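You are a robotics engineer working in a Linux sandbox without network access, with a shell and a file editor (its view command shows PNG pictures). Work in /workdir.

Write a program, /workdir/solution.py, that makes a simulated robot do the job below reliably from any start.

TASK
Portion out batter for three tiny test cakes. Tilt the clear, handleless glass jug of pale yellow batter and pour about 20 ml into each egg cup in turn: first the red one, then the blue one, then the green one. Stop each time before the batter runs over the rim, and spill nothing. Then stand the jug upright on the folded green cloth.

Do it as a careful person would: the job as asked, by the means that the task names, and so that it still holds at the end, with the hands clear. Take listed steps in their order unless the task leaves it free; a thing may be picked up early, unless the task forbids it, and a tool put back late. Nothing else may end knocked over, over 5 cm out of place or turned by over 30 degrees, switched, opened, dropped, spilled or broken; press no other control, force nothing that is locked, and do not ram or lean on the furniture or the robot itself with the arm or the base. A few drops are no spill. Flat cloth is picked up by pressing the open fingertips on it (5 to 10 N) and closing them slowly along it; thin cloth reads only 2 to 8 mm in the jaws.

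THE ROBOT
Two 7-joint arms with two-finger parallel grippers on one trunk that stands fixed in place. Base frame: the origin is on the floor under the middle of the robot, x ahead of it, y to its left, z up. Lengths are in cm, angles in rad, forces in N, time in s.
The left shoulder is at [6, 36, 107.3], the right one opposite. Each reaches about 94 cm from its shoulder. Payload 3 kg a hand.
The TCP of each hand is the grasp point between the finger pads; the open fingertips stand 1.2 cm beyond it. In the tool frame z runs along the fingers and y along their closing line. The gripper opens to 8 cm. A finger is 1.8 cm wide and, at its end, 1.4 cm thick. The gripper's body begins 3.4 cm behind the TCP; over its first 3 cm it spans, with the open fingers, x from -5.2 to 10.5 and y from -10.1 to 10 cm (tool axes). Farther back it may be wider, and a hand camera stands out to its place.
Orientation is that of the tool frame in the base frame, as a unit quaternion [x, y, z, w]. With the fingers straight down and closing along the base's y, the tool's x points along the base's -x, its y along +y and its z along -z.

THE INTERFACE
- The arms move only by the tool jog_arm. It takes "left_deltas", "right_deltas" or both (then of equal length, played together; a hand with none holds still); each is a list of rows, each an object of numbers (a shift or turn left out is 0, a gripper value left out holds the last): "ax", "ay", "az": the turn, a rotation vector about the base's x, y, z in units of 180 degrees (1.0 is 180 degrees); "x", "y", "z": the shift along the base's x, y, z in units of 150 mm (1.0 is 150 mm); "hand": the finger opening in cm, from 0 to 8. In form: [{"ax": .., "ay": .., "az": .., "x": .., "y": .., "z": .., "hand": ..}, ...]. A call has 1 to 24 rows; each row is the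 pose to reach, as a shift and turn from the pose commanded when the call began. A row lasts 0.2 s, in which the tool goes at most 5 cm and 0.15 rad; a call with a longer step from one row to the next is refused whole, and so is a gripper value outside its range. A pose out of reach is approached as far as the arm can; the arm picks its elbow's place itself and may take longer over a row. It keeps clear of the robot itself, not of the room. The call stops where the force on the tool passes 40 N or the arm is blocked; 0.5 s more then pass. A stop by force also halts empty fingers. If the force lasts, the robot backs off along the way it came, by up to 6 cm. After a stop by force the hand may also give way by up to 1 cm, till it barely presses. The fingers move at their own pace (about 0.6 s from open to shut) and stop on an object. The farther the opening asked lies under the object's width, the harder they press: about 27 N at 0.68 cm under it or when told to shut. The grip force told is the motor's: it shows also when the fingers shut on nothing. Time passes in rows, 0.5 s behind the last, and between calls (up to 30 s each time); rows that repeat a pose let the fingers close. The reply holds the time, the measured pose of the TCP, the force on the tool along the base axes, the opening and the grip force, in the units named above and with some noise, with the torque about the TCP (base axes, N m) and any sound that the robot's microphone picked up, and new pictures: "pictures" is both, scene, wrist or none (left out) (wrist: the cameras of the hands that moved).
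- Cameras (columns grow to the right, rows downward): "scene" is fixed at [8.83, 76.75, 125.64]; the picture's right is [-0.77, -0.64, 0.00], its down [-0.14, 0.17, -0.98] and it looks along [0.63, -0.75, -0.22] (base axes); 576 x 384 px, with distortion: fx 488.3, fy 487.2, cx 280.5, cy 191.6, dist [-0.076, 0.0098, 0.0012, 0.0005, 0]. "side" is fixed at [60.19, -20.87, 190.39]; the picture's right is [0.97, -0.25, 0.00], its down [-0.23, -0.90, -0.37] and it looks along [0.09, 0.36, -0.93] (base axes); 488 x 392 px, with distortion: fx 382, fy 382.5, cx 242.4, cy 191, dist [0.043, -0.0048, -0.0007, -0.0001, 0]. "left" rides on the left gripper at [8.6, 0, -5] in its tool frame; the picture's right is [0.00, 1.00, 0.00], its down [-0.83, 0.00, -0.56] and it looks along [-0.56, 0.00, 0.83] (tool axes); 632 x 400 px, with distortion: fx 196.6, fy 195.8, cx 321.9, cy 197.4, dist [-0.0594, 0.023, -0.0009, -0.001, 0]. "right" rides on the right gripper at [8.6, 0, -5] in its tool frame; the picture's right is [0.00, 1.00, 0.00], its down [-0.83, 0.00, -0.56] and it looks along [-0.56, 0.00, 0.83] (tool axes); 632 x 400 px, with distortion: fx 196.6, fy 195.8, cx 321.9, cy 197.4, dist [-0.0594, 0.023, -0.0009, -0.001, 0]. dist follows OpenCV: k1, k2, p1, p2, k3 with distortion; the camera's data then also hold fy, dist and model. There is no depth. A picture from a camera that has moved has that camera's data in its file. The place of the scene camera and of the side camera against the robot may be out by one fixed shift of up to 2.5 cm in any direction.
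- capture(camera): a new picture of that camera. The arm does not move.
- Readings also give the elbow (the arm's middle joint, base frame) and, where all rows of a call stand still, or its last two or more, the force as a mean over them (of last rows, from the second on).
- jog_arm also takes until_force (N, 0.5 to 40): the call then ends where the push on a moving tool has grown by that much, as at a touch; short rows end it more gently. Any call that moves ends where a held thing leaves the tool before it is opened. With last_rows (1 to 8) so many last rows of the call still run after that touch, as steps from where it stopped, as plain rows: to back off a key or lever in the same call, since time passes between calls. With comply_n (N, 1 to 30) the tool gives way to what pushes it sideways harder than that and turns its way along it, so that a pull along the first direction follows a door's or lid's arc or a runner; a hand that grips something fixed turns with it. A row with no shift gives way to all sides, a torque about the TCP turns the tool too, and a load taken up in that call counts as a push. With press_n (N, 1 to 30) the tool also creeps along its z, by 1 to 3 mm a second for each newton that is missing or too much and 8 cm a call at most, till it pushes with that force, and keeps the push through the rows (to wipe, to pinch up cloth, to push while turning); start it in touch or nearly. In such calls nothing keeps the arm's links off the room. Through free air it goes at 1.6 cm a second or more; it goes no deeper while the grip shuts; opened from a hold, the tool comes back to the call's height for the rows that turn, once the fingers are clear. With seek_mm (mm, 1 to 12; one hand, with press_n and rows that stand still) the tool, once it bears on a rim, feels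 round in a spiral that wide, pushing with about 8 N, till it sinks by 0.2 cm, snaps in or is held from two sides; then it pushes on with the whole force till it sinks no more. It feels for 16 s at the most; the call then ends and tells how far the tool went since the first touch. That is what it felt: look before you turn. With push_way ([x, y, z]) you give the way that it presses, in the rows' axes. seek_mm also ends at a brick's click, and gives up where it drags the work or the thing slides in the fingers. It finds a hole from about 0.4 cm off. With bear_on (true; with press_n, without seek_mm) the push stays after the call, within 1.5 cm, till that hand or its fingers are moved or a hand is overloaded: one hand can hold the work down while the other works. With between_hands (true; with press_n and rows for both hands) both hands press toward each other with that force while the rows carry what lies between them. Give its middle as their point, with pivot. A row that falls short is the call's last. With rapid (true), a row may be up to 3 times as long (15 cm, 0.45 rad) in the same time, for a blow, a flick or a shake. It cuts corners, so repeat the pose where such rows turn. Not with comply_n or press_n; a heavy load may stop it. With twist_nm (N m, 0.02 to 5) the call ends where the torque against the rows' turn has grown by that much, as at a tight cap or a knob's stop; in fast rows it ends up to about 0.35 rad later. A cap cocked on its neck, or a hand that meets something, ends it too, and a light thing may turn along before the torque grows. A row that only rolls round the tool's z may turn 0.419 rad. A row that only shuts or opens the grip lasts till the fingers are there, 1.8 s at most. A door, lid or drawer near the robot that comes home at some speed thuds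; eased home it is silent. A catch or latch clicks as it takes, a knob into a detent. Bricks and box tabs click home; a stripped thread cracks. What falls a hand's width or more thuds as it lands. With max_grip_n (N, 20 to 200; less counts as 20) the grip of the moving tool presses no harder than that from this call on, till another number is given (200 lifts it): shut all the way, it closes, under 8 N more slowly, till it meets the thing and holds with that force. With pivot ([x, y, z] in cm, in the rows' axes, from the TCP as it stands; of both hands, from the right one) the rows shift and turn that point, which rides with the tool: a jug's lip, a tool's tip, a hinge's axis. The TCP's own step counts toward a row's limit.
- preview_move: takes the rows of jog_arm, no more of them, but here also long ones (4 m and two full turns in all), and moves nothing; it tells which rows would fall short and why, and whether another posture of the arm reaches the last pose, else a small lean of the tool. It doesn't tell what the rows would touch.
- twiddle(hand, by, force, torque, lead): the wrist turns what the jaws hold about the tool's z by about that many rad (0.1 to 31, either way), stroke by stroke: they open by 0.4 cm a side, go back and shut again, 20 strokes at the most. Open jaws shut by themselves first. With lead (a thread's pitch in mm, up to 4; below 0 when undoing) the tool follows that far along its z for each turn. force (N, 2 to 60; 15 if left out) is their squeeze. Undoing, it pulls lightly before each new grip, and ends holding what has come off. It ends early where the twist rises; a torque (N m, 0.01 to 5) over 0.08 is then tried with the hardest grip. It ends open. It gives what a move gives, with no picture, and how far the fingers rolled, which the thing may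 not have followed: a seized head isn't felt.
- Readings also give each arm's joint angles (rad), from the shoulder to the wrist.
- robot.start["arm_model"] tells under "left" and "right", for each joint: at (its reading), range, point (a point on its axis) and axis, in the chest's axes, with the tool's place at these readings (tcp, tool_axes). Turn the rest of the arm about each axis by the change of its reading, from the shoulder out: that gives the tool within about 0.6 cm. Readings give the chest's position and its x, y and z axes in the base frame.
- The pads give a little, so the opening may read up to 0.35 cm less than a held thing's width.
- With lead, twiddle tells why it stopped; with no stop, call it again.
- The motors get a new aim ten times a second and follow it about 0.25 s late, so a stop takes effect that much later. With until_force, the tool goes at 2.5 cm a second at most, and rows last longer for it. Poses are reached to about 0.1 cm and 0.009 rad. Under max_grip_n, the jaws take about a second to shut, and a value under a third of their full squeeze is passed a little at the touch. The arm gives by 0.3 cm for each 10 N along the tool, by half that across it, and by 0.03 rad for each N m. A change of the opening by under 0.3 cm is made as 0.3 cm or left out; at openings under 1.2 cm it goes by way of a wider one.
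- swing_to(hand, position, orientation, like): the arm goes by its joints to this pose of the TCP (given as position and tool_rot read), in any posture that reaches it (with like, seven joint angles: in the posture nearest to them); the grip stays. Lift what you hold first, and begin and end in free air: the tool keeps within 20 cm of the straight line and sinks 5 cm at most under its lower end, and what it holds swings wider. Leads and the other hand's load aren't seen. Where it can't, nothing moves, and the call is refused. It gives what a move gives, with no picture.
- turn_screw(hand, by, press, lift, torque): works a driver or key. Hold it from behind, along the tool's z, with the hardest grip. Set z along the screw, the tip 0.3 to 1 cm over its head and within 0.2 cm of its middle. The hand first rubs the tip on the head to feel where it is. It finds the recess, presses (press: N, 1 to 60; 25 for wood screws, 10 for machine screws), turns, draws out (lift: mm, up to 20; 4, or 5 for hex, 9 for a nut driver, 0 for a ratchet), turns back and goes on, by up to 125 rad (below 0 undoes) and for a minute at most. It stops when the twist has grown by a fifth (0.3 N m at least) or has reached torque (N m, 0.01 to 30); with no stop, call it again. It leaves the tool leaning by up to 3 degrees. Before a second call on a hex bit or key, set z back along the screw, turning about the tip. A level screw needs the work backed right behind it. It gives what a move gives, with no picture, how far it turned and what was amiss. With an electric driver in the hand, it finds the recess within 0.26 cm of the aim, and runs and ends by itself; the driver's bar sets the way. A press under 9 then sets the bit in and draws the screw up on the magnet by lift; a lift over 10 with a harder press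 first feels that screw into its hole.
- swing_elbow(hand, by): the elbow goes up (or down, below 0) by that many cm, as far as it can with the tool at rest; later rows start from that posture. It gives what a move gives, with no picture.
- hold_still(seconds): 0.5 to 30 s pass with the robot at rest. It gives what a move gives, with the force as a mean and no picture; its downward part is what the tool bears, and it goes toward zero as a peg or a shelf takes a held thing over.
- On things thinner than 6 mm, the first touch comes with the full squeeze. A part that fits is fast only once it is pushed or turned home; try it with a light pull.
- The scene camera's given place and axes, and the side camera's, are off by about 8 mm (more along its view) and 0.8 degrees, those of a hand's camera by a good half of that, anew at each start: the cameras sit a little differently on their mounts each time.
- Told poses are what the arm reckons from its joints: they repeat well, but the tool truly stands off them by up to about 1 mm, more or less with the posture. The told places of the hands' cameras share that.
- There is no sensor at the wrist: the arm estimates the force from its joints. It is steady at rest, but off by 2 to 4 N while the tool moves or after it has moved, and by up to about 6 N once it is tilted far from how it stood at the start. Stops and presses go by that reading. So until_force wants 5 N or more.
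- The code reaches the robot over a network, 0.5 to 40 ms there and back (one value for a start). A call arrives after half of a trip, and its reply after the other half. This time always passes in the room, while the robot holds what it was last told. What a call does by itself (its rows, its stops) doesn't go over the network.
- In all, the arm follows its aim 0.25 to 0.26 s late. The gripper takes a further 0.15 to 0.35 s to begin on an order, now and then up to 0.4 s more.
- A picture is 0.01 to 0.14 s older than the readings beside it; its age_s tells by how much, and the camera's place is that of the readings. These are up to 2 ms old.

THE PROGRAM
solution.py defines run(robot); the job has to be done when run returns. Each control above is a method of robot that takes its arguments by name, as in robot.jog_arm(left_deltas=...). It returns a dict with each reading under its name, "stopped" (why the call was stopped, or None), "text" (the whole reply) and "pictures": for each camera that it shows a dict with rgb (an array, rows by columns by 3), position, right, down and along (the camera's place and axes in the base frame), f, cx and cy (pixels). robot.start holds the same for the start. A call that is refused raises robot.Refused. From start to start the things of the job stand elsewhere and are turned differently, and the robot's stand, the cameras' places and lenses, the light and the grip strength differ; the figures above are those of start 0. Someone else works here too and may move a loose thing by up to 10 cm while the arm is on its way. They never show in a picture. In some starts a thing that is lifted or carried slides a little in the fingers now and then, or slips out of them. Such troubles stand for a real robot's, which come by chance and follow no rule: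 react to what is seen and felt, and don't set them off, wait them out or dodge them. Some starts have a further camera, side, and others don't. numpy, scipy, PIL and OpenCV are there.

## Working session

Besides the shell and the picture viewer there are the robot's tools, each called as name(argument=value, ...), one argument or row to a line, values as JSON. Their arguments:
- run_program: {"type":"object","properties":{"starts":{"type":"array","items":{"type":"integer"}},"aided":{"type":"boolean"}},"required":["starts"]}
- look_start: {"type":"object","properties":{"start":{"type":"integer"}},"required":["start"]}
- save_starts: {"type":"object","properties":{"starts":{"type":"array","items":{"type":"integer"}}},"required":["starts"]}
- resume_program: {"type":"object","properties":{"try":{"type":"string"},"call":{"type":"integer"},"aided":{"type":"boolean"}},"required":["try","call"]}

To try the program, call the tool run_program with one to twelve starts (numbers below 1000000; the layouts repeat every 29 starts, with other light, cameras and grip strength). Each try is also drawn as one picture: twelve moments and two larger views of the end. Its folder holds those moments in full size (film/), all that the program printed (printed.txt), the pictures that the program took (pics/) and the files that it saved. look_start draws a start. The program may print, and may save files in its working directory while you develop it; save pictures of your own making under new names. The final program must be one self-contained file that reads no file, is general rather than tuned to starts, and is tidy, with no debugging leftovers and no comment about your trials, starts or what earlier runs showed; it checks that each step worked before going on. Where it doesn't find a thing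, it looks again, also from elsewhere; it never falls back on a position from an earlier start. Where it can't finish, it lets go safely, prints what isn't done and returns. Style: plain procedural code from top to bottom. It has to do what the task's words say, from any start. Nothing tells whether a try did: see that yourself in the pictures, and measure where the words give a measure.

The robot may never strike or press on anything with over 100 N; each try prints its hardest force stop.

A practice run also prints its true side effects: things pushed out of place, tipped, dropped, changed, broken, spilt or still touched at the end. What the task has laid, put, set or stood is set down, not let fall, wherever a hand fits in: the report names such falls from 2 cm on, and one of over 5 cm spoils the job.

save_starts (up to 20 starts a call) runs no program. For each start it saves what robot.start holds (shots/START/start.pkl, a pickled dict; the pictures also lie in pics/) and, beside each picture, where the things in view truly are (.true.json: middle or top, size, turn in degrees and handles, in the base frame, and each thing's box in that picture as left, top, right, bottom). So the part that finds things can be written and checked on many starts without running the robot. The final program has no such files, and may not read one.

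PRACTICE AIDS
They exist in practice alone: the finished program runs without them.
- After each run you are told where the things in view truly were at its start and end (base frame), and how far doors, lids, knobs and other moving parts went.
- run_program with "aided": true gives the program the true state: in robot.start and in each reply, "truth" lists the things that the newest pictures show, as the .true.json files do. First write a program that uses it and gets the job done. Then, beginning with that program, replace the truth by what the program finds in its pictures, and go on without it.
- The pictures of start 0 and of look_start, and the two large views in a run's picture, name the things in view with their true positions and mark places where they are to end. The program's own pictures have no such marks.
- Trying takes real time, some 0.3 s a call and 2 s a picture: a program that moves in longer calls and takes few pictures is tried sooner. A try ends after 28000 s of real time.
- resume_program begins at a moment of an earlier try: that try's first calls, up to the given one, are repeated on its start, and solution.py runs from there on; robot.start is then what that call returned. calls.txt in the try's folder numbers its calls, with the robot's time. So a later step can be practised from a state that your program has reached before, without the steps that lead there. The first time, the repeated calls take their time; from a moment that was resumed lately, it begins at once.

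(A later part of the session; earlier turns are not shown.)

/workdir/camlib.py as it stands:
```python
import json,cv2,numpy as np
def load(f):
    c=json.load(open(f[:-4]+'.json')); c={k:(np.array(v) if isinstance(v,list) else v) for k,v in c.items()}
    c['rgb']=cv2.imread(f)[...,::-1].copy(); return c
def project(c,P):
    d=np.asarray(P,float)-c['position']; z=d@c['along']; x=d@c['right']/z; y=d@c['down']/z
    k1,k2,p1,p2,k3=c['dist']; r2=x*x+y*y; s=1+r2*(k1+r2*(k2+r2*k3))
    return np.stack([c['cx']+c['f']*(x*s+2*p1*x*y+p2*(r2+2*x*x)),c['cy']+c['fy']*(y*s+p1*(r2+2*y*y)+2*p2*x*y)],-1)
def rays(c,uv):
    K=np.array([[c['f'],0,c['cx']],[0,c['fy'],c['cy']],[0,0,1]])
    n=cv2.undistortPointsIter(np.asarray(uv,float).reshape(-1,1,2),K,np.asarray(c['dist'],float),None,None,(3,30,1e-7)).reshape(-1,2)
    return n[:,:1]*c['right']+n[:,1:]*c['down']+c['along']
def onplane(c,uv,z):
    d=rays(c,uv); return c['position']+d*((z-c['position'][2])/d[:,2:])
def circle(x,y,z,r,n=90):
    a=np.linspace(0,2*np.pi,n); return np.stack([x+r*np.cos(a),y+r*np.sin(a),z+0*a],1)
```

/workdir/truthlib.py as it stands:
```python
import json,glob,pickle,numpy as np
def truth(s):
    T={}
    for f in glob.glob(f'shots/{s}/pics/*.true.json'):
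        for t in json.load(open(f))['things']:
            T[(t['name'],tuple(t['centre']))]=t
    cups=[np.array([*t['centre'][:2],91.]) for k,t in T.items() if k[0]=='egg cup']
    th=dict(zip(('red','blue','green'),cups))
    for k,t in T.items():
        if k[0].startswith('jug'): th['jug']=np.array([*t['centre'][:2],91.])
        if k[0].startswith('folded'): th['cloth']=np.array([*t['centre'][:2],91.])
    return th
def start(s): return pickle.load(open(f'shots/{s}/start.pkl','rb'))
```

```bash
cd /workdir; cat src/d_see.py
```

```text
# ---------------------------------------------------------------- seeing

def project(picture, points):
    """Pixel columns and rows of points; far outside the picture for those out of view."""
    offset = points - picture["position"]
    depth = np.maximum(offset @ picture["along"], 0.01)
    x, y = offset @ picture["right"] / depth, offset @ picture["down"] / depth
    k1, k2, p1, p2, k3 = picture["dist"]
    r2 = np.minimum(x * x + y * y, 5.0)
    scale = 1 + r2 * (k1 + r2 * (k2 + r2 * k3))
    column = picture["cx"] + picture["f"] * (x * scale + 2 * p1 * x * y + p2 * (r2 + 2 * x * x))
    row = picture["cy"] + picture["fy"] * (y * scale + 2 * p2 * x * y + p1 * (r2 + 2 * y * y))
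    return column.astype(np.float32), row.astype(np.float32)


def colours(picture, points):
    """Red, green and blue at a table of points; NaN outside the picture."""
    found = cv2.remap(picture["smooth"], *project(picture, points), cv2.INTER_LINEAR,
                      borderMode=cv2.BORDER_CONSTANT, borderValue=(np.nan,) * 3)
    return np.moveaxis(found, -1, 0)


def table_of(xs, ys, height):
    return np.dstack([*np.meshgrid(xs, ys), np.full((len(ys), len(xs)), height)])


def developed(picture):
    """The picture smoothed, with its colours balanced so that the worktop is grey."""
    picture = {**picture, "smooth": cv2.GaussianBlur(np.float32(picture["rgb"]), (0, 0), 0.6)}
    worktop = colours(picture, table_of(np.arange(62, 92), np.arange(-38, 46), TOP)) + 3
    if not np.isnan(worktop).all():
        picture["smooth"] /= np.nanmedian(worktop / worktop.mean(axis=0), axis=(1, 2))
    return picture


def tint(picture, name, points):
    """How much the picture has a thing's colour at points: 1 on it, 0 on the worktop."""
    red, green, blue = colours(picture, points)
    light = red + green + blue + 40
    if name == "finger":
        return light / 400
    if name == "red":
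        excess = (red - green - 1.3 * abs(green - blue)) / 0.18
    elif name == "blue":
        excess = (blue - np.maximum(red, 0.8 * green)) / 0.16
    elif name == "jug":
        excess = (np.minimum(red, green) - blue - 0.4 * abs(red - green)) / 0.085
    else:
        excess = (green - np.maximum(red, blue)) / 0.13
    return np.clip(excess / light, -0.4 if name == "jug" else 0, 1)


def fit_curve(picture, name, shape, values, reaches, pull=0.0):
    """Adjusts values until the curves shape(values) lie where the thing's colour ends.
    Returns them, and the share of the curves that lies on a clear edge."""
    values = np.array(values, float)
    for reach in reaches:
        curves = shape(values)
        points = np.vstack(curves)
        along = np.vstack([np.gradient(curve, axis=0) for curve in curves])
        out = np.cross(along, picture["position"] - points)
        out /= np.linalg.norm(out, axis=1, keepdims=True)
        pixel = np.linalg.norm(points - picture["position"], axis=1) / picture["f"]
        offsets = np.linspace(-1, 1, 41) * np.maximum(reach, 2 * pixel)[:, None]
        probes = points[:, None] + offsets[..., None] * out[:, None]
        gap = (1.5 * pixel[:, None] * out)[:, None]
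        drops = np.nan_to_num(tint(picture, name, probes - gap) - tint(picture, name, probes + gap))
        peaks = np.maximum(drops - 0.75 * drops.max(axis=1, keepdims=True), 0) + 1e-9
        peaks *= abs(np.arange(41) - drops.argmax(axis=1)[:, None]) <= 4 * pixel[:, None] / (
            offsets[:, 1:2] - offsets[:, :1])
        edges = points + out * (np.sum(peaks * offsets, axis=1) / peaks.sum(axis=1))[:, None]
        weights = np.clip(drops.max(axis=1) / 0.3, 0, 1)
        before = values

        def misses(trial):
            away = np.sum((np.vstack(shape(trial)) - edges) * out, axis=1) / pixel
            return np.r_[away * weights, 0.3 * (trial - before), pull * trial]

        values = least_squares(misses, values, loss="cauchy", max_nfev=15,
                               f_scale=max(0.6, reach / 4 / pixel.mean())).x
    clear = (abs(misses(values)[:len(points)]) < 1.5 * weights) & (weights > 0.5)
    return values, clear.mean()


def camera_mount(picture):
    """How a hand camera really sits against its told pose, judged by the white backs of the
    open fingers: a shift and a turn (degrees) in the tool frame, and how well they show."""
    view = {**picture, "position": CAMERA, **dict(zip(("right", "down", "along"), CAMERA_AXES))}
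    edges = [np.linspace([0.9, *start], [0.9, *end], 12)[2:-2] for start, end in FINGER_EDGES]
    edges += [edge[::-1] * [1, -1, 1] for edge in edges]
    points = np.vstack(edges)
    out = np.vstack([np.cross(np.gradient(edge, axis=0), [1, 0, 0]) for edge in edges])
    out *= 0.17 / np.linalg.norm(out, axis=1, keepdims=True)
    shifts = np.mgrid[-1.6:1.7:0.2, -1:1.1:0.2, -1.6:1.7:0.2].reshape(3, -1).T[:, None]
    drops = tint(view, "finger", points - out - shifts) - tint(view, "finger", points + out - shifts)
    guess = shifts[np.nansum(np.clip(drops, -0.4, 0.4), axis=1).argmax(), 0]

    def shape(values):
        turned = turn(np.radians(values[3:]))
        return [(edge - CAMERA - values[:3]) @ turned + CAMERA for edge in edges]

    return fit_curve(view, "finger", shape, [*guess, 0, 0, 0], (0.25, 0.15, 0.1, 0.1, 0.1),
                     pull=[0, 0, 0, 0.6, 0.6, 0.6])


def corrected(picture, mount):
    """The picture with its camera's true pose."""
    tool = np.array([picture["right"], picture["down"], picture["along"]]).T @ CAMERA_AXES
    axes = CAMERA_AXES @ turn(np.radians(mount[3:])).T @ tool.T
    return {**picture, "position": picture["position"] + tool @ mount[:3],
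            **dict(zip(("right", "down", "along"), axes))}


def outline(picture, foot, low, high):
    """Silhouette of an upright cone between two (height, radius) rings: its far top edge,
    near bottom edge and two sides."""
    eye = picture["position"] - foot
    radius = low[1] + (high[1] - low[1]) * (eye[2] - low[0]) / (high[0] - low[0])
    side = np.degrees(np.arccos(np.clip(radius / np.hypot(*eye[:2]), 0, 0.98)))
    curves = []
    for angles, rings in ((np.linspace(side, 360 - side, 32), [high]),
                          (np.linspace(-side, side, 16), [low]),
                          ([side], np.linspace(low, high, 8)), ([-side], np.linspace(high, low, 8))):
        angles, rings = np.radians(bearing(eye) + np.array(angles)), np.array(rings)
        out = np.c_[np.cos(angles), np.sin(angles), 0 * angles]
        curves.append(foot + out * rings[:, 1:] + UP * rings[:, :1])
    return curves


def fit_cup(picture, name, guess, reaches=(1.2, 0.6, 0.3, 0.2)):
    """Foot of a cup near guess, and how well its outline shows."""
    def shape(values):
        swell = np.array([0, 0.25 * np.tanh(values[2])])    # blur widens or narrows what shows
        return outline(picture, np.r_[values[:2], TOP], CUP_FOOT + swell, CUP_RIM + swell)[:2]

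    values, share = fit_curve(picture, name, shape, [*guess[:2], 0], reaches, pull=[0, 0, 1.5])
    return np.r_[values[:2], TOP], share


def fit_jug(picture, guess):
    """Foot of the jug near guess, the batter's level in it, and how well its outline shows."""
    def shape(values):
        heights = np.array([0.25, np.clip(values[2], 2, 10)])
        radii = BATTER_RADIUS + JUG_TAPER * heights + 0.15 * np.tanh(values[3])
        return outline(picture, np.r_[values[:2], guess[2]], *np.c_[heights, radii])

    values, share = fit_curve(picture, "jug", shape, [*guess[:2], 6.5, 0], (2, 1.2, 0.6, 0.3, 0.2),
                              pull=[0, 0, 0, 1.5])
    return np.r_[values[:2], guess[2]], values[2], share


def find(picture, name, near=None, base=TOP):
    """Foot of a thing and how well it shows, or None. The picture is laid flat at half the
    thing's height; blobs of its colour and size are then tested against its shape."""
    height, size = {"jug": (5.0, 3.5), "cloth": (0.9, 5.5)}.get(name, (2.5, 2.0))
    grid = table_of(np.arange(45, 105, 0.5), np.arange(-55, 65, 0.5), base + height)
    mask = np.float32(tint(picture, name, grid) > 0.45)
    blobs = cv2.GaussianBlur(mask, (0, 0), 1.4 * size) - cv2.GaussianBlur(mask, (0, 0), 4 * size)
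    if name in CUPS:                        # what lies beyond the pouring arm is not one of them
        blobs[np.linalg.norm(grid[..., :2] - RIGHT_SHOULDER, axis=2) > 98] = 0
    if near is not None:
        blobs[np.linalg.norm(grid[..., :2] - near[:2], axis=2) > 14] = 0
    best = None
    for _ in range(3):
        if blobs.max() < 0.2:
            break
        place = np.r_[grid.reshape(-1, 3)[blobs.argmax(), :2], base]
        away = np.linalg.norm(grid[..., :2] - place[:2], axis=2)
        blobs[away < 2.5 * size] = 0
        if name == "cloth":
            share = mask[away < size].mean() ** 3
        elif name == "jug":
            place, level, share = fit_jug(picture, place)
            share *= 2.5 < level < 10
        else:
            place, share = fit_cup(picture, name, place)
        away = np.linalg.norm(grid[..., :2] - place[:2], axis=2)
        share *= 1 - mask[abs(away - 2.6 * size) < 0.4 * size].mean()
        if share > 0.52 and (best is None or share > best[1]):
            best = place, share
    return best


def cup_level(picture, name, cup):
    """Height to which the batter stands on a cup's far inner wall; 0 while none shows.
    A low percentile round the wall leaves out the stream, splashes and highlights."""
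    eye = picture["position"]
    heights = np.arange(0.6, CUP_HEIGHT, 0.03)
    angles = np.radians(bearing(cup - eye) + np.linspace(-55, 55, 23))[:, None]
    radii = np.interp(heights, *CUP_INSIDE.T)
    wall = cup + np.dstack([radii * np.cos(angles), radii * np.sin(angles), heights + 0 * angles])
    at_rim = eye + (wall - eye) * (TOP + CUP_HEIGHT - eye[2]) / (wall[..., 2:] - eye[2])
    at_rim = at_rim[..., :2] - cup[:2]
    hidden = (np.linalg.norm(at_rim, axis=2) > 1.75) & (at_rim @ (eye - cup)[:2] > 0)
    red, green, blue = colours(picture, wall)
    pale, own = {"red": (green, red), "blue": (red, blue), "green": (red, green)}[name]
    shown = (~hidden).sum(axis=0) >= 9
    heights = heights[shown]
    ratio, light = (np.nanpercentile(np.where(hidden, np.nan, values)[:, shown], 35, axis=0)
                    for values in (pale / (own + 10), pale))
    count = np.argmin(np.r_[ratio > 0.6, False])
    if count < 4 or count == len(heights):
        return 0.0 if count < 4 else CUP_HEIGHT
    falls = -np.gradient(light) * (abs(heights - heights[count] + 0.1) < 0.45)
    peak = np.maximum(falls - 0.5 * falls.max(), 0) + 1e-9
    return float(peak @ heights / peak.sum())


def cup_volume(level):
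    heights = np.linspace(CUP_INSIDE[0, 0], max(level, CUP_INSIDE[0, 0]), 30)
    return np.pi * np.mean(np.interp(heights, *CUP_INSIDE.T) ** 2) * (heights[-1] - heights[0])
```

```bash
cd /workdir; cat src/e_move.py src/f_job.py src/z_dev.py; cat lib.py
```

```text
# ---------------------------------------------------------------- moving and looking
# rig holds the robot and all that is known: the last reading, the commanded poses, where
# the things are, and which hand holds the jug.

def measured_pose(reading, hand):
    axes = Rotation.from_quat(reading[hand + "_tool_rot"]).as_matrix()
    heading = bearing(axes[:, 1]) + 90
    pitch = np.degrees(np.arctan2(-axes[2, 2], axes[2, 0]))
    return np.r_[reading[hand + "_position"], (heading + 180) % 360 - 180, pitch]


def move(rig, hand, poses, stride=3.5, swing=7.0, **options):
    """Takes a hand through poses in rows of at most stride cm and swing degrees.
    Returns whether it got there; if not, it stays where it was stopped."""
    steps, last = [], rig["pose"][hand]
    for pose in poses:
        length = max(np.linalg.norm((pose - last)[:3]) / stride,
                     np.linalg.norm((pose - last)[3:]) / swing)
        steps += list(np.linspace(last, pose, int(np.ceil(length)) + 1)[1:])
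        last = pose
    for first in range(0, len(steps), 24):
        origin = rig["pose"][hand]
        rows = [dict(zip(("x", "y", "z", "ax", "ay", "az"), np.r_[
            (step - origin)[:3] / 15,
            turn_between(tool_axes(*origin[3:]), tool_axes(*step[3:])) / np.pi].tolist()))
            for step in steps[first:first + 24]]
        rig["reading"] = rig["robot"].jog_arm(**{hand + "_deltas": rows}, **options)
        rig["pose"][hand] = steps[first + len(rows) - 1]
        reached = measured_pose(rig["reading"], hand)
        if rig["reading"]["stopped"] or np.any(abs(reached - rig["pose"][hand]) > OFF_COURSE):
            rig["pose"][hand] = reached
            return False
    return True


def go(rig, hand, poses, **options):
    if not move(rig, hand, poses, **options):
        raise GiveUp(f"the {hand} arm did not get to its pose: {rig['reading']['stopped']}")


def travel(rig, hand, pose):
    """Up, across and down, over whatever stands on the worktop."""
    carrying = rig["hold"] is not None and rig["hold"][0] == hand
    clear = TOP + GRIP_HEIGHT + (OVER_CUPS + 2 if carrying else OVER_JUG)
    ends = np.array([rig["pose"][hand], pose])
    ends[:, 2] = np.maximum(ends[:, 2], clear)
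    go(rig, hand, [*ends, pose], **({"stride": 2.2, "swing": 4.0} if carrying else {}))


def park(rig, hand, bend=None):
    """Takes an empty hand out of the way; there it can change to another bend."""
    arm = rig["arms"][hand]
    if hand in rig["bend"]:
        travel(rig, hand, park_pose(arm, rig["bend"][hand]))
    if bend is not None and bend != rig["bend"].get(hand):
        pose = park_pose(arm, bend)
        rig["reading"] = rig["robot"].swing_to(
            hand=hand, position=pose[:3].tolist(), like=posture(arm, pose, bend).tolist(),
            orientation=Rotation.from_matrix(tool_axes(*pose[3:])).as_quat().tolist())
        if (np.any(abs(measured_pose(rig["reading"], hand) - pose) > OFF_COURSE)
                or rig["reading"][hand + "_joint angles"][4] * bend < 0):
            raise GiveUp(f"the {hand} arm did not swing round")
        rig["pose"][hand], rig["bend"][hand] = pose, bend


def set_jaws(rig, hand, opening):
    rig["reading"] = rig["robot"].jog_arm(**{hand + "_deltas": [{"hand": opening}] * 5})
    return rig["reading"][hand + "_width"]


def snap(rig, hand):
    """A picture from a hand's camera. Until the fingers have shown clearly in one, each
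    picture also serves to find how the camera sits."""
    picture = developed(rig["robot"].capture(camera=hand)["pictures"][hand])
    if rig["mount"][hand][1] < 0.93 and hand in rig["bend"] and (
            rig["reading"][hand + "_width"] > 7.95):
        rig["mount"][hand] = max(rig["mount"][hand], camera_mount(picture), key=lambda m: m[1])
    return corrected(picture, rig["mount"][hand][0])


def look(rig, hand, name):
    """Looks for a thing near its last place and notes where it is. Other things that have
    plainly been moved are noted too. Returns the picture, or None if the thing is not in it."""
    picture, things, seen = snap(rig, hand), rig["things"], False
    for other, last in things.items():
        if other == "jug" and rig["hold"]:
            continue
        found = find(picture, other, last, last[2])
        if found and (other == name or found[1] > 0.8 and apart(found[0], last) > 2.5):
            things[other] = found[0]
            seen |= other == name
    return picture if seen else None


def search(rig, names):
    """Finds things anywhere on the worktop, from where the empty hands stand and, failing
    that, from other viewpoints."""
    best = {}
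    hands = [hand for hand in HANDS if rig["hold"] is None or rig["hold"][0] != hand]
    for shift in (None, [6, -14, 6, 0, 10], [0, -26, 8, 0, 15]):
        for hand in hands:
            if shift is not None:
                park(rig, hand, rig["bend"].get(hand, 1))
                side = -rig["arms"][hand]["side"]
                travel(rig, hand, rig["pose"][hand] + np.multiply(shift, [1, side, 1, side, 1]))
            picture = snap(rig, hand)
            for name in names:
                found = find(picture, name)
                if found:
                    merit = found[1] - np.linalg.norm(found[0] - picture["position"]) / 150
                    best[name] = max(best.get(name, (-9, None)), (merit, found[0]),
                                     key=lambda entry: entry[0])
            if shift is not None:
                park(rig, hand)
        if len(best) == len(names):
            rig["things"].update({name: place for name, (_, place) in best.items()})
            return
    raise GiveUp("cannot find: " + ", ".join(name for name in names if name not in best))


# ---------------------------------------------------------------- taking and leaving the jug

def take_jug(rig, hand, bend):
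    """One attempt to pick the jug up. It ends early, with the hand parked, if the jug
    turns out to stand elsewhere or does not sit properly in the jaws."""
    things = rig["things"]
    for other in HANDS:
        park(rig, other, bend if other == hand else None)
    for _ in range(4):
        plan = plan_grip(rig["arms"][hand], bend, things["jug"], things)
        if plan is None:
            break
        heading, before = plan[1], dict(things)
        for back, rise in ((STAND_OFF + 4, OVER_JUG), (STAND_OFF, 0.0)):
            pose = grip_pose(things["jug"], heading, back, rise)
            travel(rig, hand, pose)
            picture = look(rig, hand, "jug")
            if picture is None:
                park(rig, hand)
                return search(rig, list(things))
            if any(apart(things[name], before[name]) > 1.5 for name in things):
                break
        else:
            rig["level"] = fit_jug(picture, things["jug"])[1]
            if close_in(rig, hand, heading):
                rig["hold"] = hand, bend
                return
    park(rig, hand)


def close_in(rig, hand, heading):
    """Slides the jaws round the jug until the palm nudges it, grips and lifts."""
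    foot = rig["things"]["jug"]
    nudged = foot + way(heading) * NUDGE
    home, away = grip_pose(nudged, heading), grip_pose(foot, heading, STAND_OFF)
    go(rig, hand, [away], stride=1.0)
    if (move(rig, hand, [grip_pose(foot, heading, GRIP_DEPTH + 0.8)], stride=0.8)
            and move(rig, hand, [home], stride=0.25) and in_jaws(set_jaws(rig, hand, 0))):
        go(rig, hand, [home + [0, 0, 1, 0, 0]], stride=0.5)
        if in_jaws(rig["reading"][hand + "_width"]):
            rig["things"]["jug"] = nudged
            return True
        move(rig, hand, [home], stride=0.5)
    set_jaws(rig, hand, 8)
    go(rig, hand, [away], stride=1.0)
    return False


def in_jaws(width):
    return 7.0 < width < 7.97


def leave_jug(rig, foot, heading):
    """Lowers the jug until what is under it takes its weight, lets go and backs off."""
    hand = rig["hold"][0]
    travel(rig, hand, grip_pose(foot, heading, rise=2.0))
    if move(rig, hand, [grip_pose(foot, heading, rise=-0.8)], stride=0.25, until_force=7):
        return go(rig, hand, [grip_pose(foot, heading, rise=2.0)], stride=1.0)
    set_jaws(rig, hand, 8)
    rig["hold"], rig["things"]["jug"] = None, foot
    go(rig, hand, [rig["pose"][hand] - np.r_[way(heading) * STAND_OFF, 0, 0]], stride=0.8)


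def pass_jug(rig, takers):
    """One step toward having the jug in one of takers, which are (hand, bend), best first."""
    arms, things = rig["arms"], rig["things"]
    if rig["hold"] is None:
        others = [(hand, bend) for hand in HANDS for bend in (-1, 1)]
        for hand, bend in takers + others:
            if plan_grip(arms[hand], bend, things["jug"], things):
                return take_jug(rig, hand, bend)
        raise GiveUp("neither hand can get at the jug")
    hand, bend = rig["hold"]
    spot = plan_spot(arms, rig["hold"], takers, things)
    if spot is None:
        raise GiveUp("there is no free place to change the grip")
    other = "left" if hand == "right" else "right"
    heading = plan_grip(arms[hand], bend, spot, things)[1]
    park(rig, other)
    travel(rig, hand, grip_pose(spot, heading, rise=OVER_CUPS + 2))
    before = dict(things)
    look(rig, other, None)
    if all(apart(things[name], before[name]) < 1.5 for name in things):
        leave_jug(rig, spot, heading)


# ---------------------------------------------------------------- pouring

def pour(rig, name, cup, plan):
    """Tips the jug a little further whenever the batter comes too slowly, and tips it back
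    just before the cup has its portion. Returns False if the cup had to be left early."""
    def at(tilt):
        return pour_pose(cup, plan["heading"], tilt, plan["rise"])

    onset = np.degrees(np.arctan2(JUG_HEIGHT + 0.5 - rig["level"], 3.7))
    tilt = rig["next tilt"] or onset - 4
    limit = min(tilt + 11, STEEPEST)
    go(rig, "right", [at(angle) for angle in np.linspace(CARRY_TILT, tilt - 4, 6)],
       stride=1.5, swing=2.5)
    go(rig, "right", [at(tilt)], swing=0.6)
    now, tipped, times, volumes, steady = 0.0, -9.0, [], [], True
    while tilt < limit:
        picture = snap(rig, "left")
        place, share = fit_cup(picture, name, cup, (0.3, 0.2))
        steady = share > 0.3 and apart(place, cup) < 0.6
        times.append(now)
        volumes.append(cup_volume(cup_level(picture, name, cup)))
        rate = max(volumes[-1] - np.interp(now - 1.3, times, volumes), 0) / 1.3
        if not steady or volumes[-1] + min(rate, 4) * STOP_LEAD > PORTION:
            break
        if volumes[-1] == 0 or rate < 0.7 and now - tipped > 1.9:
            tilt += 0.3
            go(rig, "right", [at(tilt)])
            now = tipped = now + 0.85
        else:
            time.sleep(0.25)
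            now += 0.35
    go(rig, "right", [at(tilt - 7)], swing=3.5)
    rig["next tilt"] = tilt - 1.5
    rig["robot"].hold_still(seconds=1.5)
    go(rig, "right", [at(angle) for angle in np.linspace(tilt - 10, CARRY_TILT, 5)],
       stride=1.5, swing=3.0)
    if tilt >= limit:
        raise GiveUp(f"no more batter arrives in the {name} cup")
    return steady


def fill_cup(rig, name):
    arms, things = rig["arms"], rig["things"]
    for _ in range(12):
        holding = rig["hold"] is not None and rig["hold"][0] == "right"
        plan = holding and plan_pour(arms, rig["hold"][1], name, things)
        if not plan:
            pass_jug(rig, pouring_holds(rig, name))
            continue
        planned = things[name]
        park(rig, "left", 1)
        travel(rig, "right", pour_pose(planned, plan["heading"], CARRY_TILT, OVER_CUPS))
        travel(rig, "left", plan["watch"])
        for _ in range(4):
            picture = look(rig, "left", name)
            if picture is None:
                park(rig, "left")
                search(rig, [name])
            if picture is None or apart(things[name], planned) > 2:
                break
            volume = cup_volume(cup_level(picture, name, things[name]))
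            if volume > PORTION - 3:
                print(f"The {name} cup holds about {volume:.0f} ml.")
                return park(rig, "left")
            pour(rig, name, things[name], plan)
        park(rig, "left")
    raise GiveUp(f"the {name} cup could not be filled")


def pouring_holds(rig, name):
    """The bends in which the right hand can serve this cup; first the one that suits the
    cups to come and the jug's place best."""
    arms, things, ranked = rig["arms"], rig["things"], []
    for bend in (-1, 1):
        plans = [plan_pour(arms, bend, cup, things) for cup in CUPS[CUPS.index(name):]]
        grip = plan_grip(arms["right"], bend, things["jug"], things) or (0,)
        if plans[0]:
            ranked.append((sum(plan["cost"] if plan else 99 for plan in plans) - 5 * grip[0], bend))
    if not ranked:
        raise GiveUp(f"the {name} cup is out of reach")
    return [("right", bend) for _, bend in sorted(ranked)]


# ---------------------------------------------------------------- the job

def stand_on_cloth(rig):
    arms, things = rig["arms"], rig["things"]
    for _ in range(12):
        cloth = things["cloth"]
        foot = cloth + UP * CLOTH_HEIGHT
        plans = {(hand, bend): plan_grip(arms[hand], bend, foot, things)
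                 for hand in HANDS for bend in (-1, 1)}
        takers = sorted((hold for hold in plans if plans[hold]), key=plans.get, reverse=True)
        if not takers:
            raise GiveUp("the cloth is out of reach")
        if rig["hold"] not in takers:
            pass_jug(rig, takers)
            continue
        hand, heading = rig["hold"][0], plans[rig["hold"]][1]
        travel(rig, hand, grip_pose(foot, heading, back=13, rise=OVER_CUPS))
        if look(rig, hand, "cloth") is None:
            search(rig, ["cloth"])
        elif apart(things["cloth"], cloth) < 2:
            foot = things["cloth"] + UP * CLOTH_HEIGHT
            leave_jug(rig, foot, heading)
            if rig["hold"] is None:
                travel(rig, hand, grip_pose(foot, heading, STAND_OFF + 4, OVER_JUG))
                if look(rig, hand, "jug") is not None and apart(things["jug"], foot) < 2:
                    return park(rig, hand)
                raise GiveUp("the jug is not seen standing on the cloth")
    raise GiveUp("the jug could not be stood on the cloth")


def let_go(rig):
    """Stands a jug that is still held back on the worktop and takes the hands away."""
    if rig["hold"]:
        hand, bend = rig["hold"]
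        spot = plan_spot(rig["arms"], rig["hold"], [rig["hold"]], rig["things"])
        if spot is not None:
            leave_jug(rig, spot, plan_grip(rig["arms"][hand], bend, spot, rig["things"])[1])
    for hand in HANDS:
        park(rig, hand)


def run(robot):
    rig = {"robot": robot, "reading": robot.start, "things": {}, "pose": {}, "bend": {},
           "arms": {hand: arm_model(robot.start, hand) for hand in HANDS},
           "mount": {hand: (np.zeros(6), 0.6) for hand in HANDS},
           "hold": None, "level": None, "next tilt": None}
    left_to_do = [f"filling the {name} cup" for name in CUPS] + ["standing the jug on the cloth"]
    try:
        search(rig, [*CUPS, "jug", "cloth"])
        park(rig, "left", 1)
        for name in CUPS:
            fill_cup(rig, name)
            left_to_do.pop(0)
        stand_on_cloth(rig)
        print("The three cups are filled and the jug stands on the cloth.")
    except (GiveUp, robot.Refused) as trouble:
        print(f"Stopped, because {trouble}. Not done: {', '.join(left_to_do)}.")
        try:
            let_go(rig)
        except (GiveUp, robot.Refused) as further:
            print(f"The hands could not be cleared, because {further}.")


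# ======== development logging only
import json, pickle, traceback
np.set_printoptions(precision=2, suppress=True, linewidth=250)
class Spy:
    def __init__(s, robot):
        s.r = robot; s.start = robot.start; s.Refused = robot.Refused; s.n = 0; s.last = robot.start; s.truth = {}; s.log = []; s.rig = None
        s.note(robot.start, 'start', {})
    def note(s, r, kind, kw):
        if 'clock' in r: s.last = r
        s.log.append(dict(n=s.n, kind=kind, reading={k: v for k, v in r.items() if k not in ('pictures', 'text', 'arm_model')},
                          cam=kw.get('camera'), hold=s.rig and s.rig['hold'], things=s.rig and dict(s.rig['things']), pose=s.rig and dict(s.rig['pose'])))
        for t in r.get('truth', []):
            name = t['name']
            if not name.startswith(('jug', 'egg', 'folded')): continue
            key = name[:3] + (str(round(t['yaw'] / 8)) if name.startswith('egg') else '')
            c = np.array(t['centre'])
            hold = s.rig and s.rig['hold']
            if key == 'jug' and hold:
                p = measured_pose(s.last, hold[0]); ax = tool_axes(p[3], p[4] - GRIP_PITCH)
                rel = np.r_[ax.T @ (c - p[:3]), t['tilt'] - (p[4] - GRIP_PITCH)]
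                if 'rel' not in s.truth or np.any(abs(rel - s.truth['rel']) > [.2, .2, .2, 1.6]):
                    print(f'  T[{s.n}] in hand', rel, 'w', s.last[hold[0] + '_width'], 'yaw-heading', (t['yaw'] - p[3]) % 36); s.truth['rel'] = rel
                s.truth.pop('jug', None)
            elif key not in s.truth or np.linalg.norm(c - s.truth[key]) > 0.25:
                print(f'  T[{s.n}] {key}', c, t['yaw'], t['tilt'], 't', s.last['clock']); s.truth[key] = c
                if key == 'jug': s.truth.pop('rel', None)
    def __getattr__(s, kind):
        def call(**kw):
            r = getattr(s.r, kind)(**kw); s.n += 1; s.note(r, kind, kw)
            if r.get('stopped'): print(f'  [{s.n}] STOP', r['stopped'][:90], [r[h + '_wrist_force'] for h in HANDS], [r[h + '_position'] for h in HANDS])
            if 'sound' in r.get('text', '') : print(f'  [{s.n}]', [l for l in r['text'].splitlines() if 'sound' in l])
            return r
        return call
def spy_on(name, show):
    inner = globals()[name]
    def outer(*a, **k):
        if isinstance(a[0], dict) and 'robot' in a[0]: SPY.rig = a[0]
        out = inner(*a, **k)
        print(f'[{SPY.n}] t={SPY.last["clock"]}', name, show(a, out))
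        return out
    globals()[name] = outer
spy_on('search', lambda a, o: {k: v[:2].round(1).tolist() for k, v in a[0]['things'].items()})
spy_on('look', lambda a, o: (a[1], a[2], o is not None, a[0]['things'].get(a[2])))
spy_on('camera_mount', lambda a, o: o)
spy_on('take_jug', lambda a, o: (a[1:], a[0]['hold'], a[0]['level'], a[0]['pose'][a[1]], a[0]['reading'][a[1] + '_width'], a[0]['reading'][a[1] + '_grip_force']))
spy_on('leave_jug', lambda a, o: (a[1:], a[0]['hold']))
spy_on('plan_pour', lambda a, o: (a[1:3], o))
spy_on('pour', lambda a, o: (a[1], o, a[0]['next tilt']))
spy_on('cup_level', lambda a, o: f"{a[1]} {o:.2f} {cup_volume(o):.1f} ml  tilt {SPY.rig['pose']['right'][4] - GRIP_PITCH:.1f} {measured_pose(SPY.last, 'right')[4] - GRIP_PITCH:.1f}")
plain_run = run
def run(robot):
    global SPY
    SPY = Spy(robot)
    try:
        plain_run(SPY)
    except Exception:
        traceback.print_exc(); print(traceback.format_exc())
    print('end', SPY.n, SPY.last['clock'])
    pickle.dump(dict(log=SPY.log, mount=SPY.rig['mount']), open('log.pkl', 'wb'))
exec(''.join(open(f'/workdir/src/{n}.py').read() for n in ('a_head','b_arm','c_plan','d_see')))
from truthlib import *
import camlib
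def load(f): return developed(camlib.load(f))
_start=start
def start(s):
    st=_start(s); st['pictures']={k:developed(v) for k,v in st['pictures'].items()}; return st
np.set_printoptions(precision=2,suppress=True,linewidth=200)
def draw(pic,curves,crop=None,scale=3,col=(255,0,255),im=None):
    if im is None: im=cv2.resize(pic['rgb'],None,fx=scale,fy=scale,interpolation=cv2.INTER_CUBIC)
    for c in curves:
        u,v=project(pic,np.array(c))
        for a,b in zip(u,v):
            if abs(a)<5000 and abs(b)<5000: cv2.circle(im,(int((a+.5)*scale),int((b+.5)*scale)),1,col,-1)
    return im
def around(pic,im,p,r,scale=3):
    u,v=project(pic,np.array([p])); return cv2.getRectSubPix(im,(2*r*scale,2*r*scale),(float(u[0]*scale),float(v[0]*scale)))
def sheet(tiles,cols,f='/workdir/pics/m.png'):
    tiles=list(tiles)
    while len(tiles)%cols: tiles.append(tiles[0]*0)
    cv2.imwrite(f,np.vstack([np.hstack(tiles[i:i+cols]) for i in range(0,len(tiles),cols)])[...,::-1])
def label(im,t): cv2.putText(im,t,(2,12),0,0.42,(255,255,0),1); return im
```

```bash
cd /workdir; ls runs; grep -v 'T\[.*egg' runs/008_start4/printed.txt | grep -v cup_level | cut -c1-260 | head -120
```

```text
003_start0
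004_start0
005_start0
006_start0
007_start0
008_start0
008_start1
008_start3
008_start4
  T[0] jug [71.5  1.  97. ] -10.0 0 t 0.0
  T[0] fol [77.9 36.3 91.8] 31.0 0 t 0.0
[2] t=0.0 search {'red': [61.8, 3.4], 'blue': [84.4, -21.8], 'green': [71.1, -33.3], 'jug': [71.9, 0.4], 'cloth': [79.0, 37.5]}
[3] t=3.3 plan_pour ((-1, 'red'), {'cost': 13.0, 'heading': np.float64(-2.7979231858375115), 'rise': 0.0, 'watch': array([  67.73,   13.62,   98.33, -120.  ,   24.  ])})
[3] t=3.3 plan_pour ((-1, 'blue'), {'cost': np.float64(18.573889662047996), 'heading': np.float64(12.246562602677969), 'rise': 0.0, 'watch': array([ 84.92,  -6.89, 101.33, -65.  ,  24.  ])})
[3] t=3.3 plan_pour ((-1, 'green'), {'cost': 17.0, 'heading': np.float64(4.406864908802028), 'rise': 0.0, 'watch': array([ 75.49, -18.97, 101.33, -80.  ,  24.  ])})
[3] t=3.3 plan_pour ((1, 'red'), {'cost': np.float64(13.32020768141625), 'heading': np.float64(88.2020768141625), 'rise': 0.0, 'watch': array([ 53.48,  11.74,  98.33, -45.  ,  24.  ])})
[3] t=3.3 plan_pour ((1, 'blue'), {'cost': np.float64(13.124656260267797), 'heading': np.float64(71.24656260267797), 'rise': 0.0, 'watch': array([ 78.51, -11.59,  98.33, -60.  ,  24.  ])})
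[3] t=3.3 plan_pour ((1, 'green'), {'cost': 13.0, 'heading': np.float64(55.40686490880203), 'rise': 0.0, 'watch': array([ 65.23, -23.03,  98.33, -60.  ,  24.  ])})
[6] t=11.6 camera_mount (array([ 0.17,  0.33,  0.23, -0.15, -0.34, -0.21]), np.float64(1.0))
[6] t=11.6 look ('right', 'jug', True, array([71.46,  0.86, 91.  ]))
[8] t=14.2 look ('right', 'jug', True, array([71.47,  1.05, 91.  ]))
[10] t=16.0 look ('right', 'jug', True, array([71.4 ,  1.05, 91.  ]))
[12] t=17.8 look ('right', 'jug', True, array([71.45,  1.12, 91.  ]))
  T[15] jug [71.4  1.4 97. ] -10.0 0 t 22.1
  T[17] jug [71.4  1.5 98. ] -10.0 0 t 24.9
[17] t=24.9 take_jug (('right', 1), ('right', 1), np.float64(6.940381366029133), array([ 71.55,   0.63,  97.9 , 100.5 ,  12.  ]), 7.5, 42.1)
[17] t=24.9 plan_pour ((1, 'red'), {'cost': np.float64(13.32020768141625), 'heading': np.float64(88.2020768141625), 'rise': 0.0, 'watch': array([ 53.48,  11.74,  98.33, -45.  ,  24.  ])})
  T[18] in hand [0.11 0.07 0.86 0.12] w 7.5 yaw-heading 35.703480769217094
[20] t=31.3 camera_mount (array([-0.26, -0.39,  1.17,  0.55, -0.35, -0.28]), np.float64(0.875))
[20] t=31.3 look ('left', 'red', True, array([61.42,  3.99, 91.  ]))
[23] t=37.0 camera_mount (array([-0.26, -0.42,  1.17,  0.5 , -0.35, -0.42]), np.float64(0.875))
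[25] t=37.8 camera_mount (array([-0.26, -0.43,  1.17,  0.49, -0.34, -0.46]), np.float64(0.875))
[27] t=38.6 camera_mount (array([-0.26, -0.4 ,  1.18,  0.56, -0.38, -0.32]), np.float64(0.875))
[29] t=39.4 camera_mount (array([-0.26, -0.39,  1.18,  0.57, -0.37, -0.28]), np.float64(0.875))
[31] t=40.2 camera_mount (array([-0.26, -0.39,  1.18,  0.57, -0.37, -0.27]), np.float64(0.875))
[33] t=41.0 camera_mount (array([-0.26, -0.42,  1.17,  0.5 , -0.34, -0.43]), np.float64(0.875))
[35] t=41.9 camera_mount (array([-0.26, -0.4 ,  1.17,  0.54, -0.37, -0.34]), np.float64(0.875))
[37] t=42.6 camera_mount (array([-0.26, -0.42,  1.17,  0.51, -0.37, -0.41]), np.float64(0.875))
[39] t=43.5 camera_mount (array([-0.26, -0.38,  1.18,  0.58, -0.38, -0.26]), np.float64(0.875))
[41] t=44.3 camera_mount (array([-0.26, -0.43,  1.17,  0.48, -0.34, -0.47]), np.float64(0.875))
[43] t=45.1 camera_mount (array([-0.26, -0.39,  1.18,  0.57, -0.39, -0.28]), np.float64(0.875))
[45] t=46.0 camera_mount (array([-0.26, -0.4 ,  1.17,  0.55, -0.37, -0.32]), np.float64(0.875))
[47] t=46.8 camera_mount (array([-0.26, -0.38,  1.17,  0.58, -0.37, -0.26]), np.float64(0.875))
[49] t=47.6 camera_mount (array([-0.26, -0.4 ,  1.17,  0.56, -0.36, -0.31]), np.float64(0.875))
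[50] t=47.6 camera_mount (array([-0.26, -0.4 ,  1.18,  0.54, -0.38, -0.35]), np.float64(0.875))
[51] t=47.6 camera_mount (array([-0.26, -0.42,  1.18,  0.5 , -0.39, -0.41]), np.float64(0.875))
[52] t=47.6 camera_mount (array([-0.26, -0.39,  1.18,  0.57, -0.39, -0.27]), np.float64(0.875))
[53] t=47.6 camera_mount (array([-0.26, -0.4 ,  1.17,  0.55, -0.37, -0.33]), np.float64(0.875))
[54] t=47.6 camera_mount (array([-0.26, -0.39,  1.18,  0.56, -0.38, -0.29]), np.float64(0.875))
[55] t=47.6 camera_mount (array([-0.26, -0.38,  1.18,  0.59, -0.39, -0.25]), np.float64(0.875))
[57] t=50.6 camera_mount (array([-0.25, -0.4 ,  1.18,  0.54, -0.41, -0.33]), np.float64(0.875))
[58] t=50.6 camera_mount (array([-0.26, -0.39,  1.18,  0.55, -0.39, -0.3 ]), np.float64(0.875))
[59] t=50.6 camera_mount (array([-0.26, -0.4 ,  1.17,  0.54, -0.38, -0.35]), np.float64(0.875))
[60] t=50.6 camera_mount (array([-0.26, -0.39,  1.18,  0.57, -0.39, -0.27]), np.float64(0.875))
[61] t=50.6 camera_mount (array([-0.26, -0.4 ,  1.17,  0.54, -0.35, -0.35]), np.float64(0.875))
[62] t=50.6 camera_mount (array([-0.26, -0.4 ,  1.18,  0.55, -0.37, -0.32]), np.float64(0.875))
[63] t=50.6 camera_mount (array([-0.26, -0.41,  1.18,  0.52, -0.39, -0.39]), np.float64(0.875))
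[65] t=53.6 camera_mount (array([-0.26, -0.42,  1.17,  0.51, -0.37, -0.42]), np.float64(0.875))
[66] t=53.6 camera_mount (array([-0.26, -0.42,  1.17,  0.51, -0.38, -0.43]), np.float64(0.875))
[67] t=53.6 camera_mount (array([-0.26, -0.41,  1.17,  0.54, -0.37, -0.35]), np.float64(0.875))
[68] t=53.6 camera_mount (array([-0.26, -0.38,  1.18,  0.59, -0.38, -0.26]), np.float64(0.875))
[69] t=53.6 camera_mount (array([-0.26, -0.39,  1.17,  0.57, -0.35, -0.3 ]), np.float64(0.875))
[70] t=53.6 camera_mount (array([-0.26, -0.41,  1.17,  0.53, -0.38, -0.38]), np.float64(0.875))
[71] t=53.6 camera_mount (array([-0.25, -0.39,  1.18,  0.56, -0.4 , -0.29]), np.float64(0.875))
[73] t=56.6 camera_mount (array([-0.26, -0.41,  1.17,  0.53, -0.37, -0.38]), np.float64(0.875))
[76] t=62.1 pour ('red', np.True_, np.float64(55.65570765671176))
[77] t=62.1 camera_mount (array([-0.26, -0.41,  1.17,  0.54, -0.37, -0.35]), np.float64(0.875))
[77] t=62.1 look ('left', 'red', True, array([61.46,  3.99, 91.  ]))
The red cup holds about 17 ml.
[78] t=65.5 plan_pour ((1, 'blue'), {'cost': np.float64(13.124656260267797), 'heading': np.float64(71.24656260267797), 'rise': 0.0, 'watch': array([ 78.51, -11.59,  98.33, -60.  ,  24.  ])})
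[81] t=75.2 camera_mount (array([-0.25, -0.38,  1.18,  0.57, -0.39, -0.24]), np.float64(0.875))
[81] t=75.2 look ('left', 'blue', True, array([ 83.93, -21.04,  91.  ]))
[84] t=80.9 camera_mount (array([-0.26, -0.41,  1.17,  0.5 , -0.36, -0.38]), np.float64(0.875))
[86] t=81.8 camera_mount (array([-0.25, -0.39,  1.18,  0.57, -0.4 , -0.26]), np.float64(0.875))
[88] t=82.6 camera_mount (array([-0.26, -0.43,  1.18,  0.49, -0.41, -0.44]), np.float64(0.875))
[90] t=83.5 camera_mount (array([-0.26, -0.41,  1.18,  0.52, -0.4 , -0.34]), np.float64(0.875))
[92] t=84.3 camera_mount (array([-0.26, -0.39,  1.18,  0.55, -0.4 , -0.28]), np.float64(0.875))
[94] t=85.1 camera_mount (array([-0.25, -0.38,  1.19,  0.58, -0.42, -0.21]), np.float64(0.875))
[95] t=85.1 camera_mount (array([-0.26, -0.41,  1.18,  0.52, -0.37, -0.35]), np.float64(0.875))
[96] t=85.1 camera_mount (array([-0.25, -0.38,  1.19,  0.58, -0.42, -0.23]), np.float64(0.875))
[97] t=85.1 camera_mount (array([-0.26, -0.39,  1.18,  0.55, -0.4 , -0.29]), np.float64(0.875))
[98] t=85.1 camera_mount (array([-0.26, -0.42,  1.17,  0.5 , -0.39, -0.4 ]), np.float64(0.875))
[99] t=85.1 camera_mount (array([-0.26, -0.41,  1.17,  0.5 , -0.37, -0.38]), np.float64(0.875))
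[100] t=85.1 camera_mount (array([-0.25, -0.37,  1.18,  0.58, -0.41, -0.2 ]), np.float64(0.875))
[101] t=85.1 camera_mount (array([-0.25, -0.38,  1.19,  0.57, -0.43, -0.24]), np.float64(0.875))
[102] t=85.1 camera_mount (array([-0.25, -0.38,  1.18,  0.57, -0.41, -0.23]), np.float64(0.875))
[103] t=85.1 camera_mount (array([-0.26, -0.39,  1.18,  0.56, -0.42, -0.28]), np.float64(0.875))
[104] t=85.1 camera_mount (array([-0.25, -0.39,  1.18,  0.55, -0.42, -0.27]), np.float64(0.875))
[105] t=85.1 camera_mount (array([-0.25, -0.38,  1.18,  0.57, -0.4 , -0.22]), np.float64(0.875))
[107] t=90.1 camera_mount (array([-0.26, -0.41,  1.18,  0.51, -0.39, -0.36]), np.float64(0.875))
[108] t=90.1 camera_mount (array([-0.25, -0.38,  1.18,  0.58, -0.41, -0.22]), np.float64(0.875))
[109] t=90.1 camera_mount (array([-0.25, -0.38,  1.18,  0.57, -0.42, -0.24]), np.float64(0.875))
[110] t=90.1 camera_mount (array([-0.26, -0.4 ,  1.18,  0.53, -0.4 , -0.31]), np.float64(0.875))
[111] t=90.1 camera_mount (array([-0.25, -0.37,  1.18,  0.59, -0.41, -0.19]), np.float64(0.875))
[112] t=90.1 camera_mount (array([-0.26, -0.4 ,  1.18,  0.53, -0.42, -0.3 ]), np.float64(0.875))
[113] t=90.1 camera_mount (array([-0.25, -0.36,  1.19,  0.6 , -0.41, -0.15]), np.float64(0.875))
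[114] t=90.1 camera_mount (array([-0.25, -0.37,  1.18,  0.61, -0.41, -0.16]), np.float64(0.875))
[115] t=90.1 camera_mount (array([-0.26, -0.42,  1.18,  0.5 , -0.4 , -0.4 ]), np.float64(0.875))
[116] t=90.1 camera_mount (array([-0.25, -0.36,  1.18,  0.62, -0.37, -0.15]), np.float64(0.875))
[117] t=90.1 camera_mount (array([-0.26, -0.38,  1.18,  0.57, -0.39, -0.2 ]), np.float64(0.875))
[118] t=90.1 camera_mount (array([-0.25, -0.37,  1.18,  0.59, -0.41, -0.18]), np.float64(0.875))
[119] t=90.1 camera_mount (array([-0.25, -0.37,  1.18,  0.59, -0.41, -0.18]), np.float64(0.875))
[121] t=95.5 camera_mount (array([-0.26, -0.39,  1.18,  0.56, -0.4 , -0.26]), np.float64(0.875))
[122] t=95.5 camera_mount (array([-0.25, -0.37,  1.19,  0.6 , -0.42, -0.18]), np.float64(0.875))
[123] t=95.5 camera_mount (array([-0.25, -0.38,  1.18,  0.58, -0.41, -0.23]), np.float64(0.875))
[124] t=95.5 camera_mount (array([-0.25, -0.39,  1.19,  0.56, -0.43, -0.25]), np.float64(0.875))
[125] t=95.5 camera_mount (array([-0.26, -0.41,  1.18,  0.52, -0.43, -0.35]), np.float64(0.875))
[126] t=95.5 camera_mount (array([-0.25, -0.38,  1.18,  0.58, -0.42, -0.21]), np.float64(0.875))
[127] t=95.5 camera_mount (array([-0.25, -0.38,  1.19,  0.58, -0.45, -0.21]), np.float64(0.875))
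[128] t=95.5 camera_mount (array([-0.25, -0.39,  1.18,  0.57, -0.42, -0.26]), np.float64(0.875))
[129] t=95.5 camera_mount (array([-0.25, -0.38,  1.18,  0.58, -0.4 , -0.22]), np.float64(0.875))
[131] t=99.5 camera_mount (array([-0.25, -0.36,  1.18,  0.62, -0.38, -0.12]), np.float64(0.875))
[134] t=105.0 pour ('blue', np.True_, np.float64(56.55570765671174))
[135] t=105.0 camera_mount (array([-0.26, -0.4 ,  1.18,  0.51, -0.42, -0.33]), np.float64(0.875))
[135] t=105.0 look ('left', 'blue', True, array([ 83.96, -20.99,  91.  ]))
The blue cup holds about 22 ml.
[136] t=110.0 plan_pour ((1, 'green'), {'cost': 13.0, 'heading': np.float64(55.40686490880203), 'rise': 0.0, 'watch': array([ 65.23, -23.03,  98.33, -60.  ,  24.  ])})
[139] t=118.7 camera_mount (array([-0.26, -0.41,  1.18,  0.53, -0.37, -0.35]), np.float64(0.875))
[139] t=118.7 look ('left', 'green', True, array([ 70.77, -32.61,  91.  ]))
[142] t=124.3 camera_mount (array([-0.26, -0.41,  1.18,  0.52, -0.36, -0.34]), np.float64(0.875))
[144] t=125.2 camera_mount (array([-0.26, -0.4 ,  1.18,  0.53, -0.39, -0.32]), np.float64(0.875))
[146] t=126.2 camera_mount (array([-0.26, -0.4 ,  1.18,  0.54, -0.36, -0.32]), np.float64(0.875))
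[148] t=127.1 camera_mount (array([-0.25, -0.4 ,  1.18,  0.52, -0.4 , -0.33]), np.float64(0.875))
[150] t=127.9 camera_mount (array([-0.26, -0.42,  1.18,  0.51, -0.36, -0.4 ]), np.float64(0.875))
[152] t=128.7 camera_mount (array([-0.25, -0.4 ,  1.18,  0.54, -0.39, -0.31]), np.float64(0.875))
[154] t=129.6 camera_mount (array([-0.26, -0.42,  1.18,  0.5 , -0.38, -0.4 ]), np.float64(0.875))
[155] t=129.6 camera_mount (array([-0.25, -0.4 ,  1.18,  0.54, -0.38, -0.3 ]), np.float64(0.875))
[156] t=129.6 camera_mount (array([-0.26, -0.42,  1.18,  0.5 , -0.4 , -0.4 ]), np.float64(0.875))
[157] t=129.6 camera_mount (array([-0.26, -0.41,  1.18,  0.51, -0.38, -0.37]), np.float64(0.875))
```

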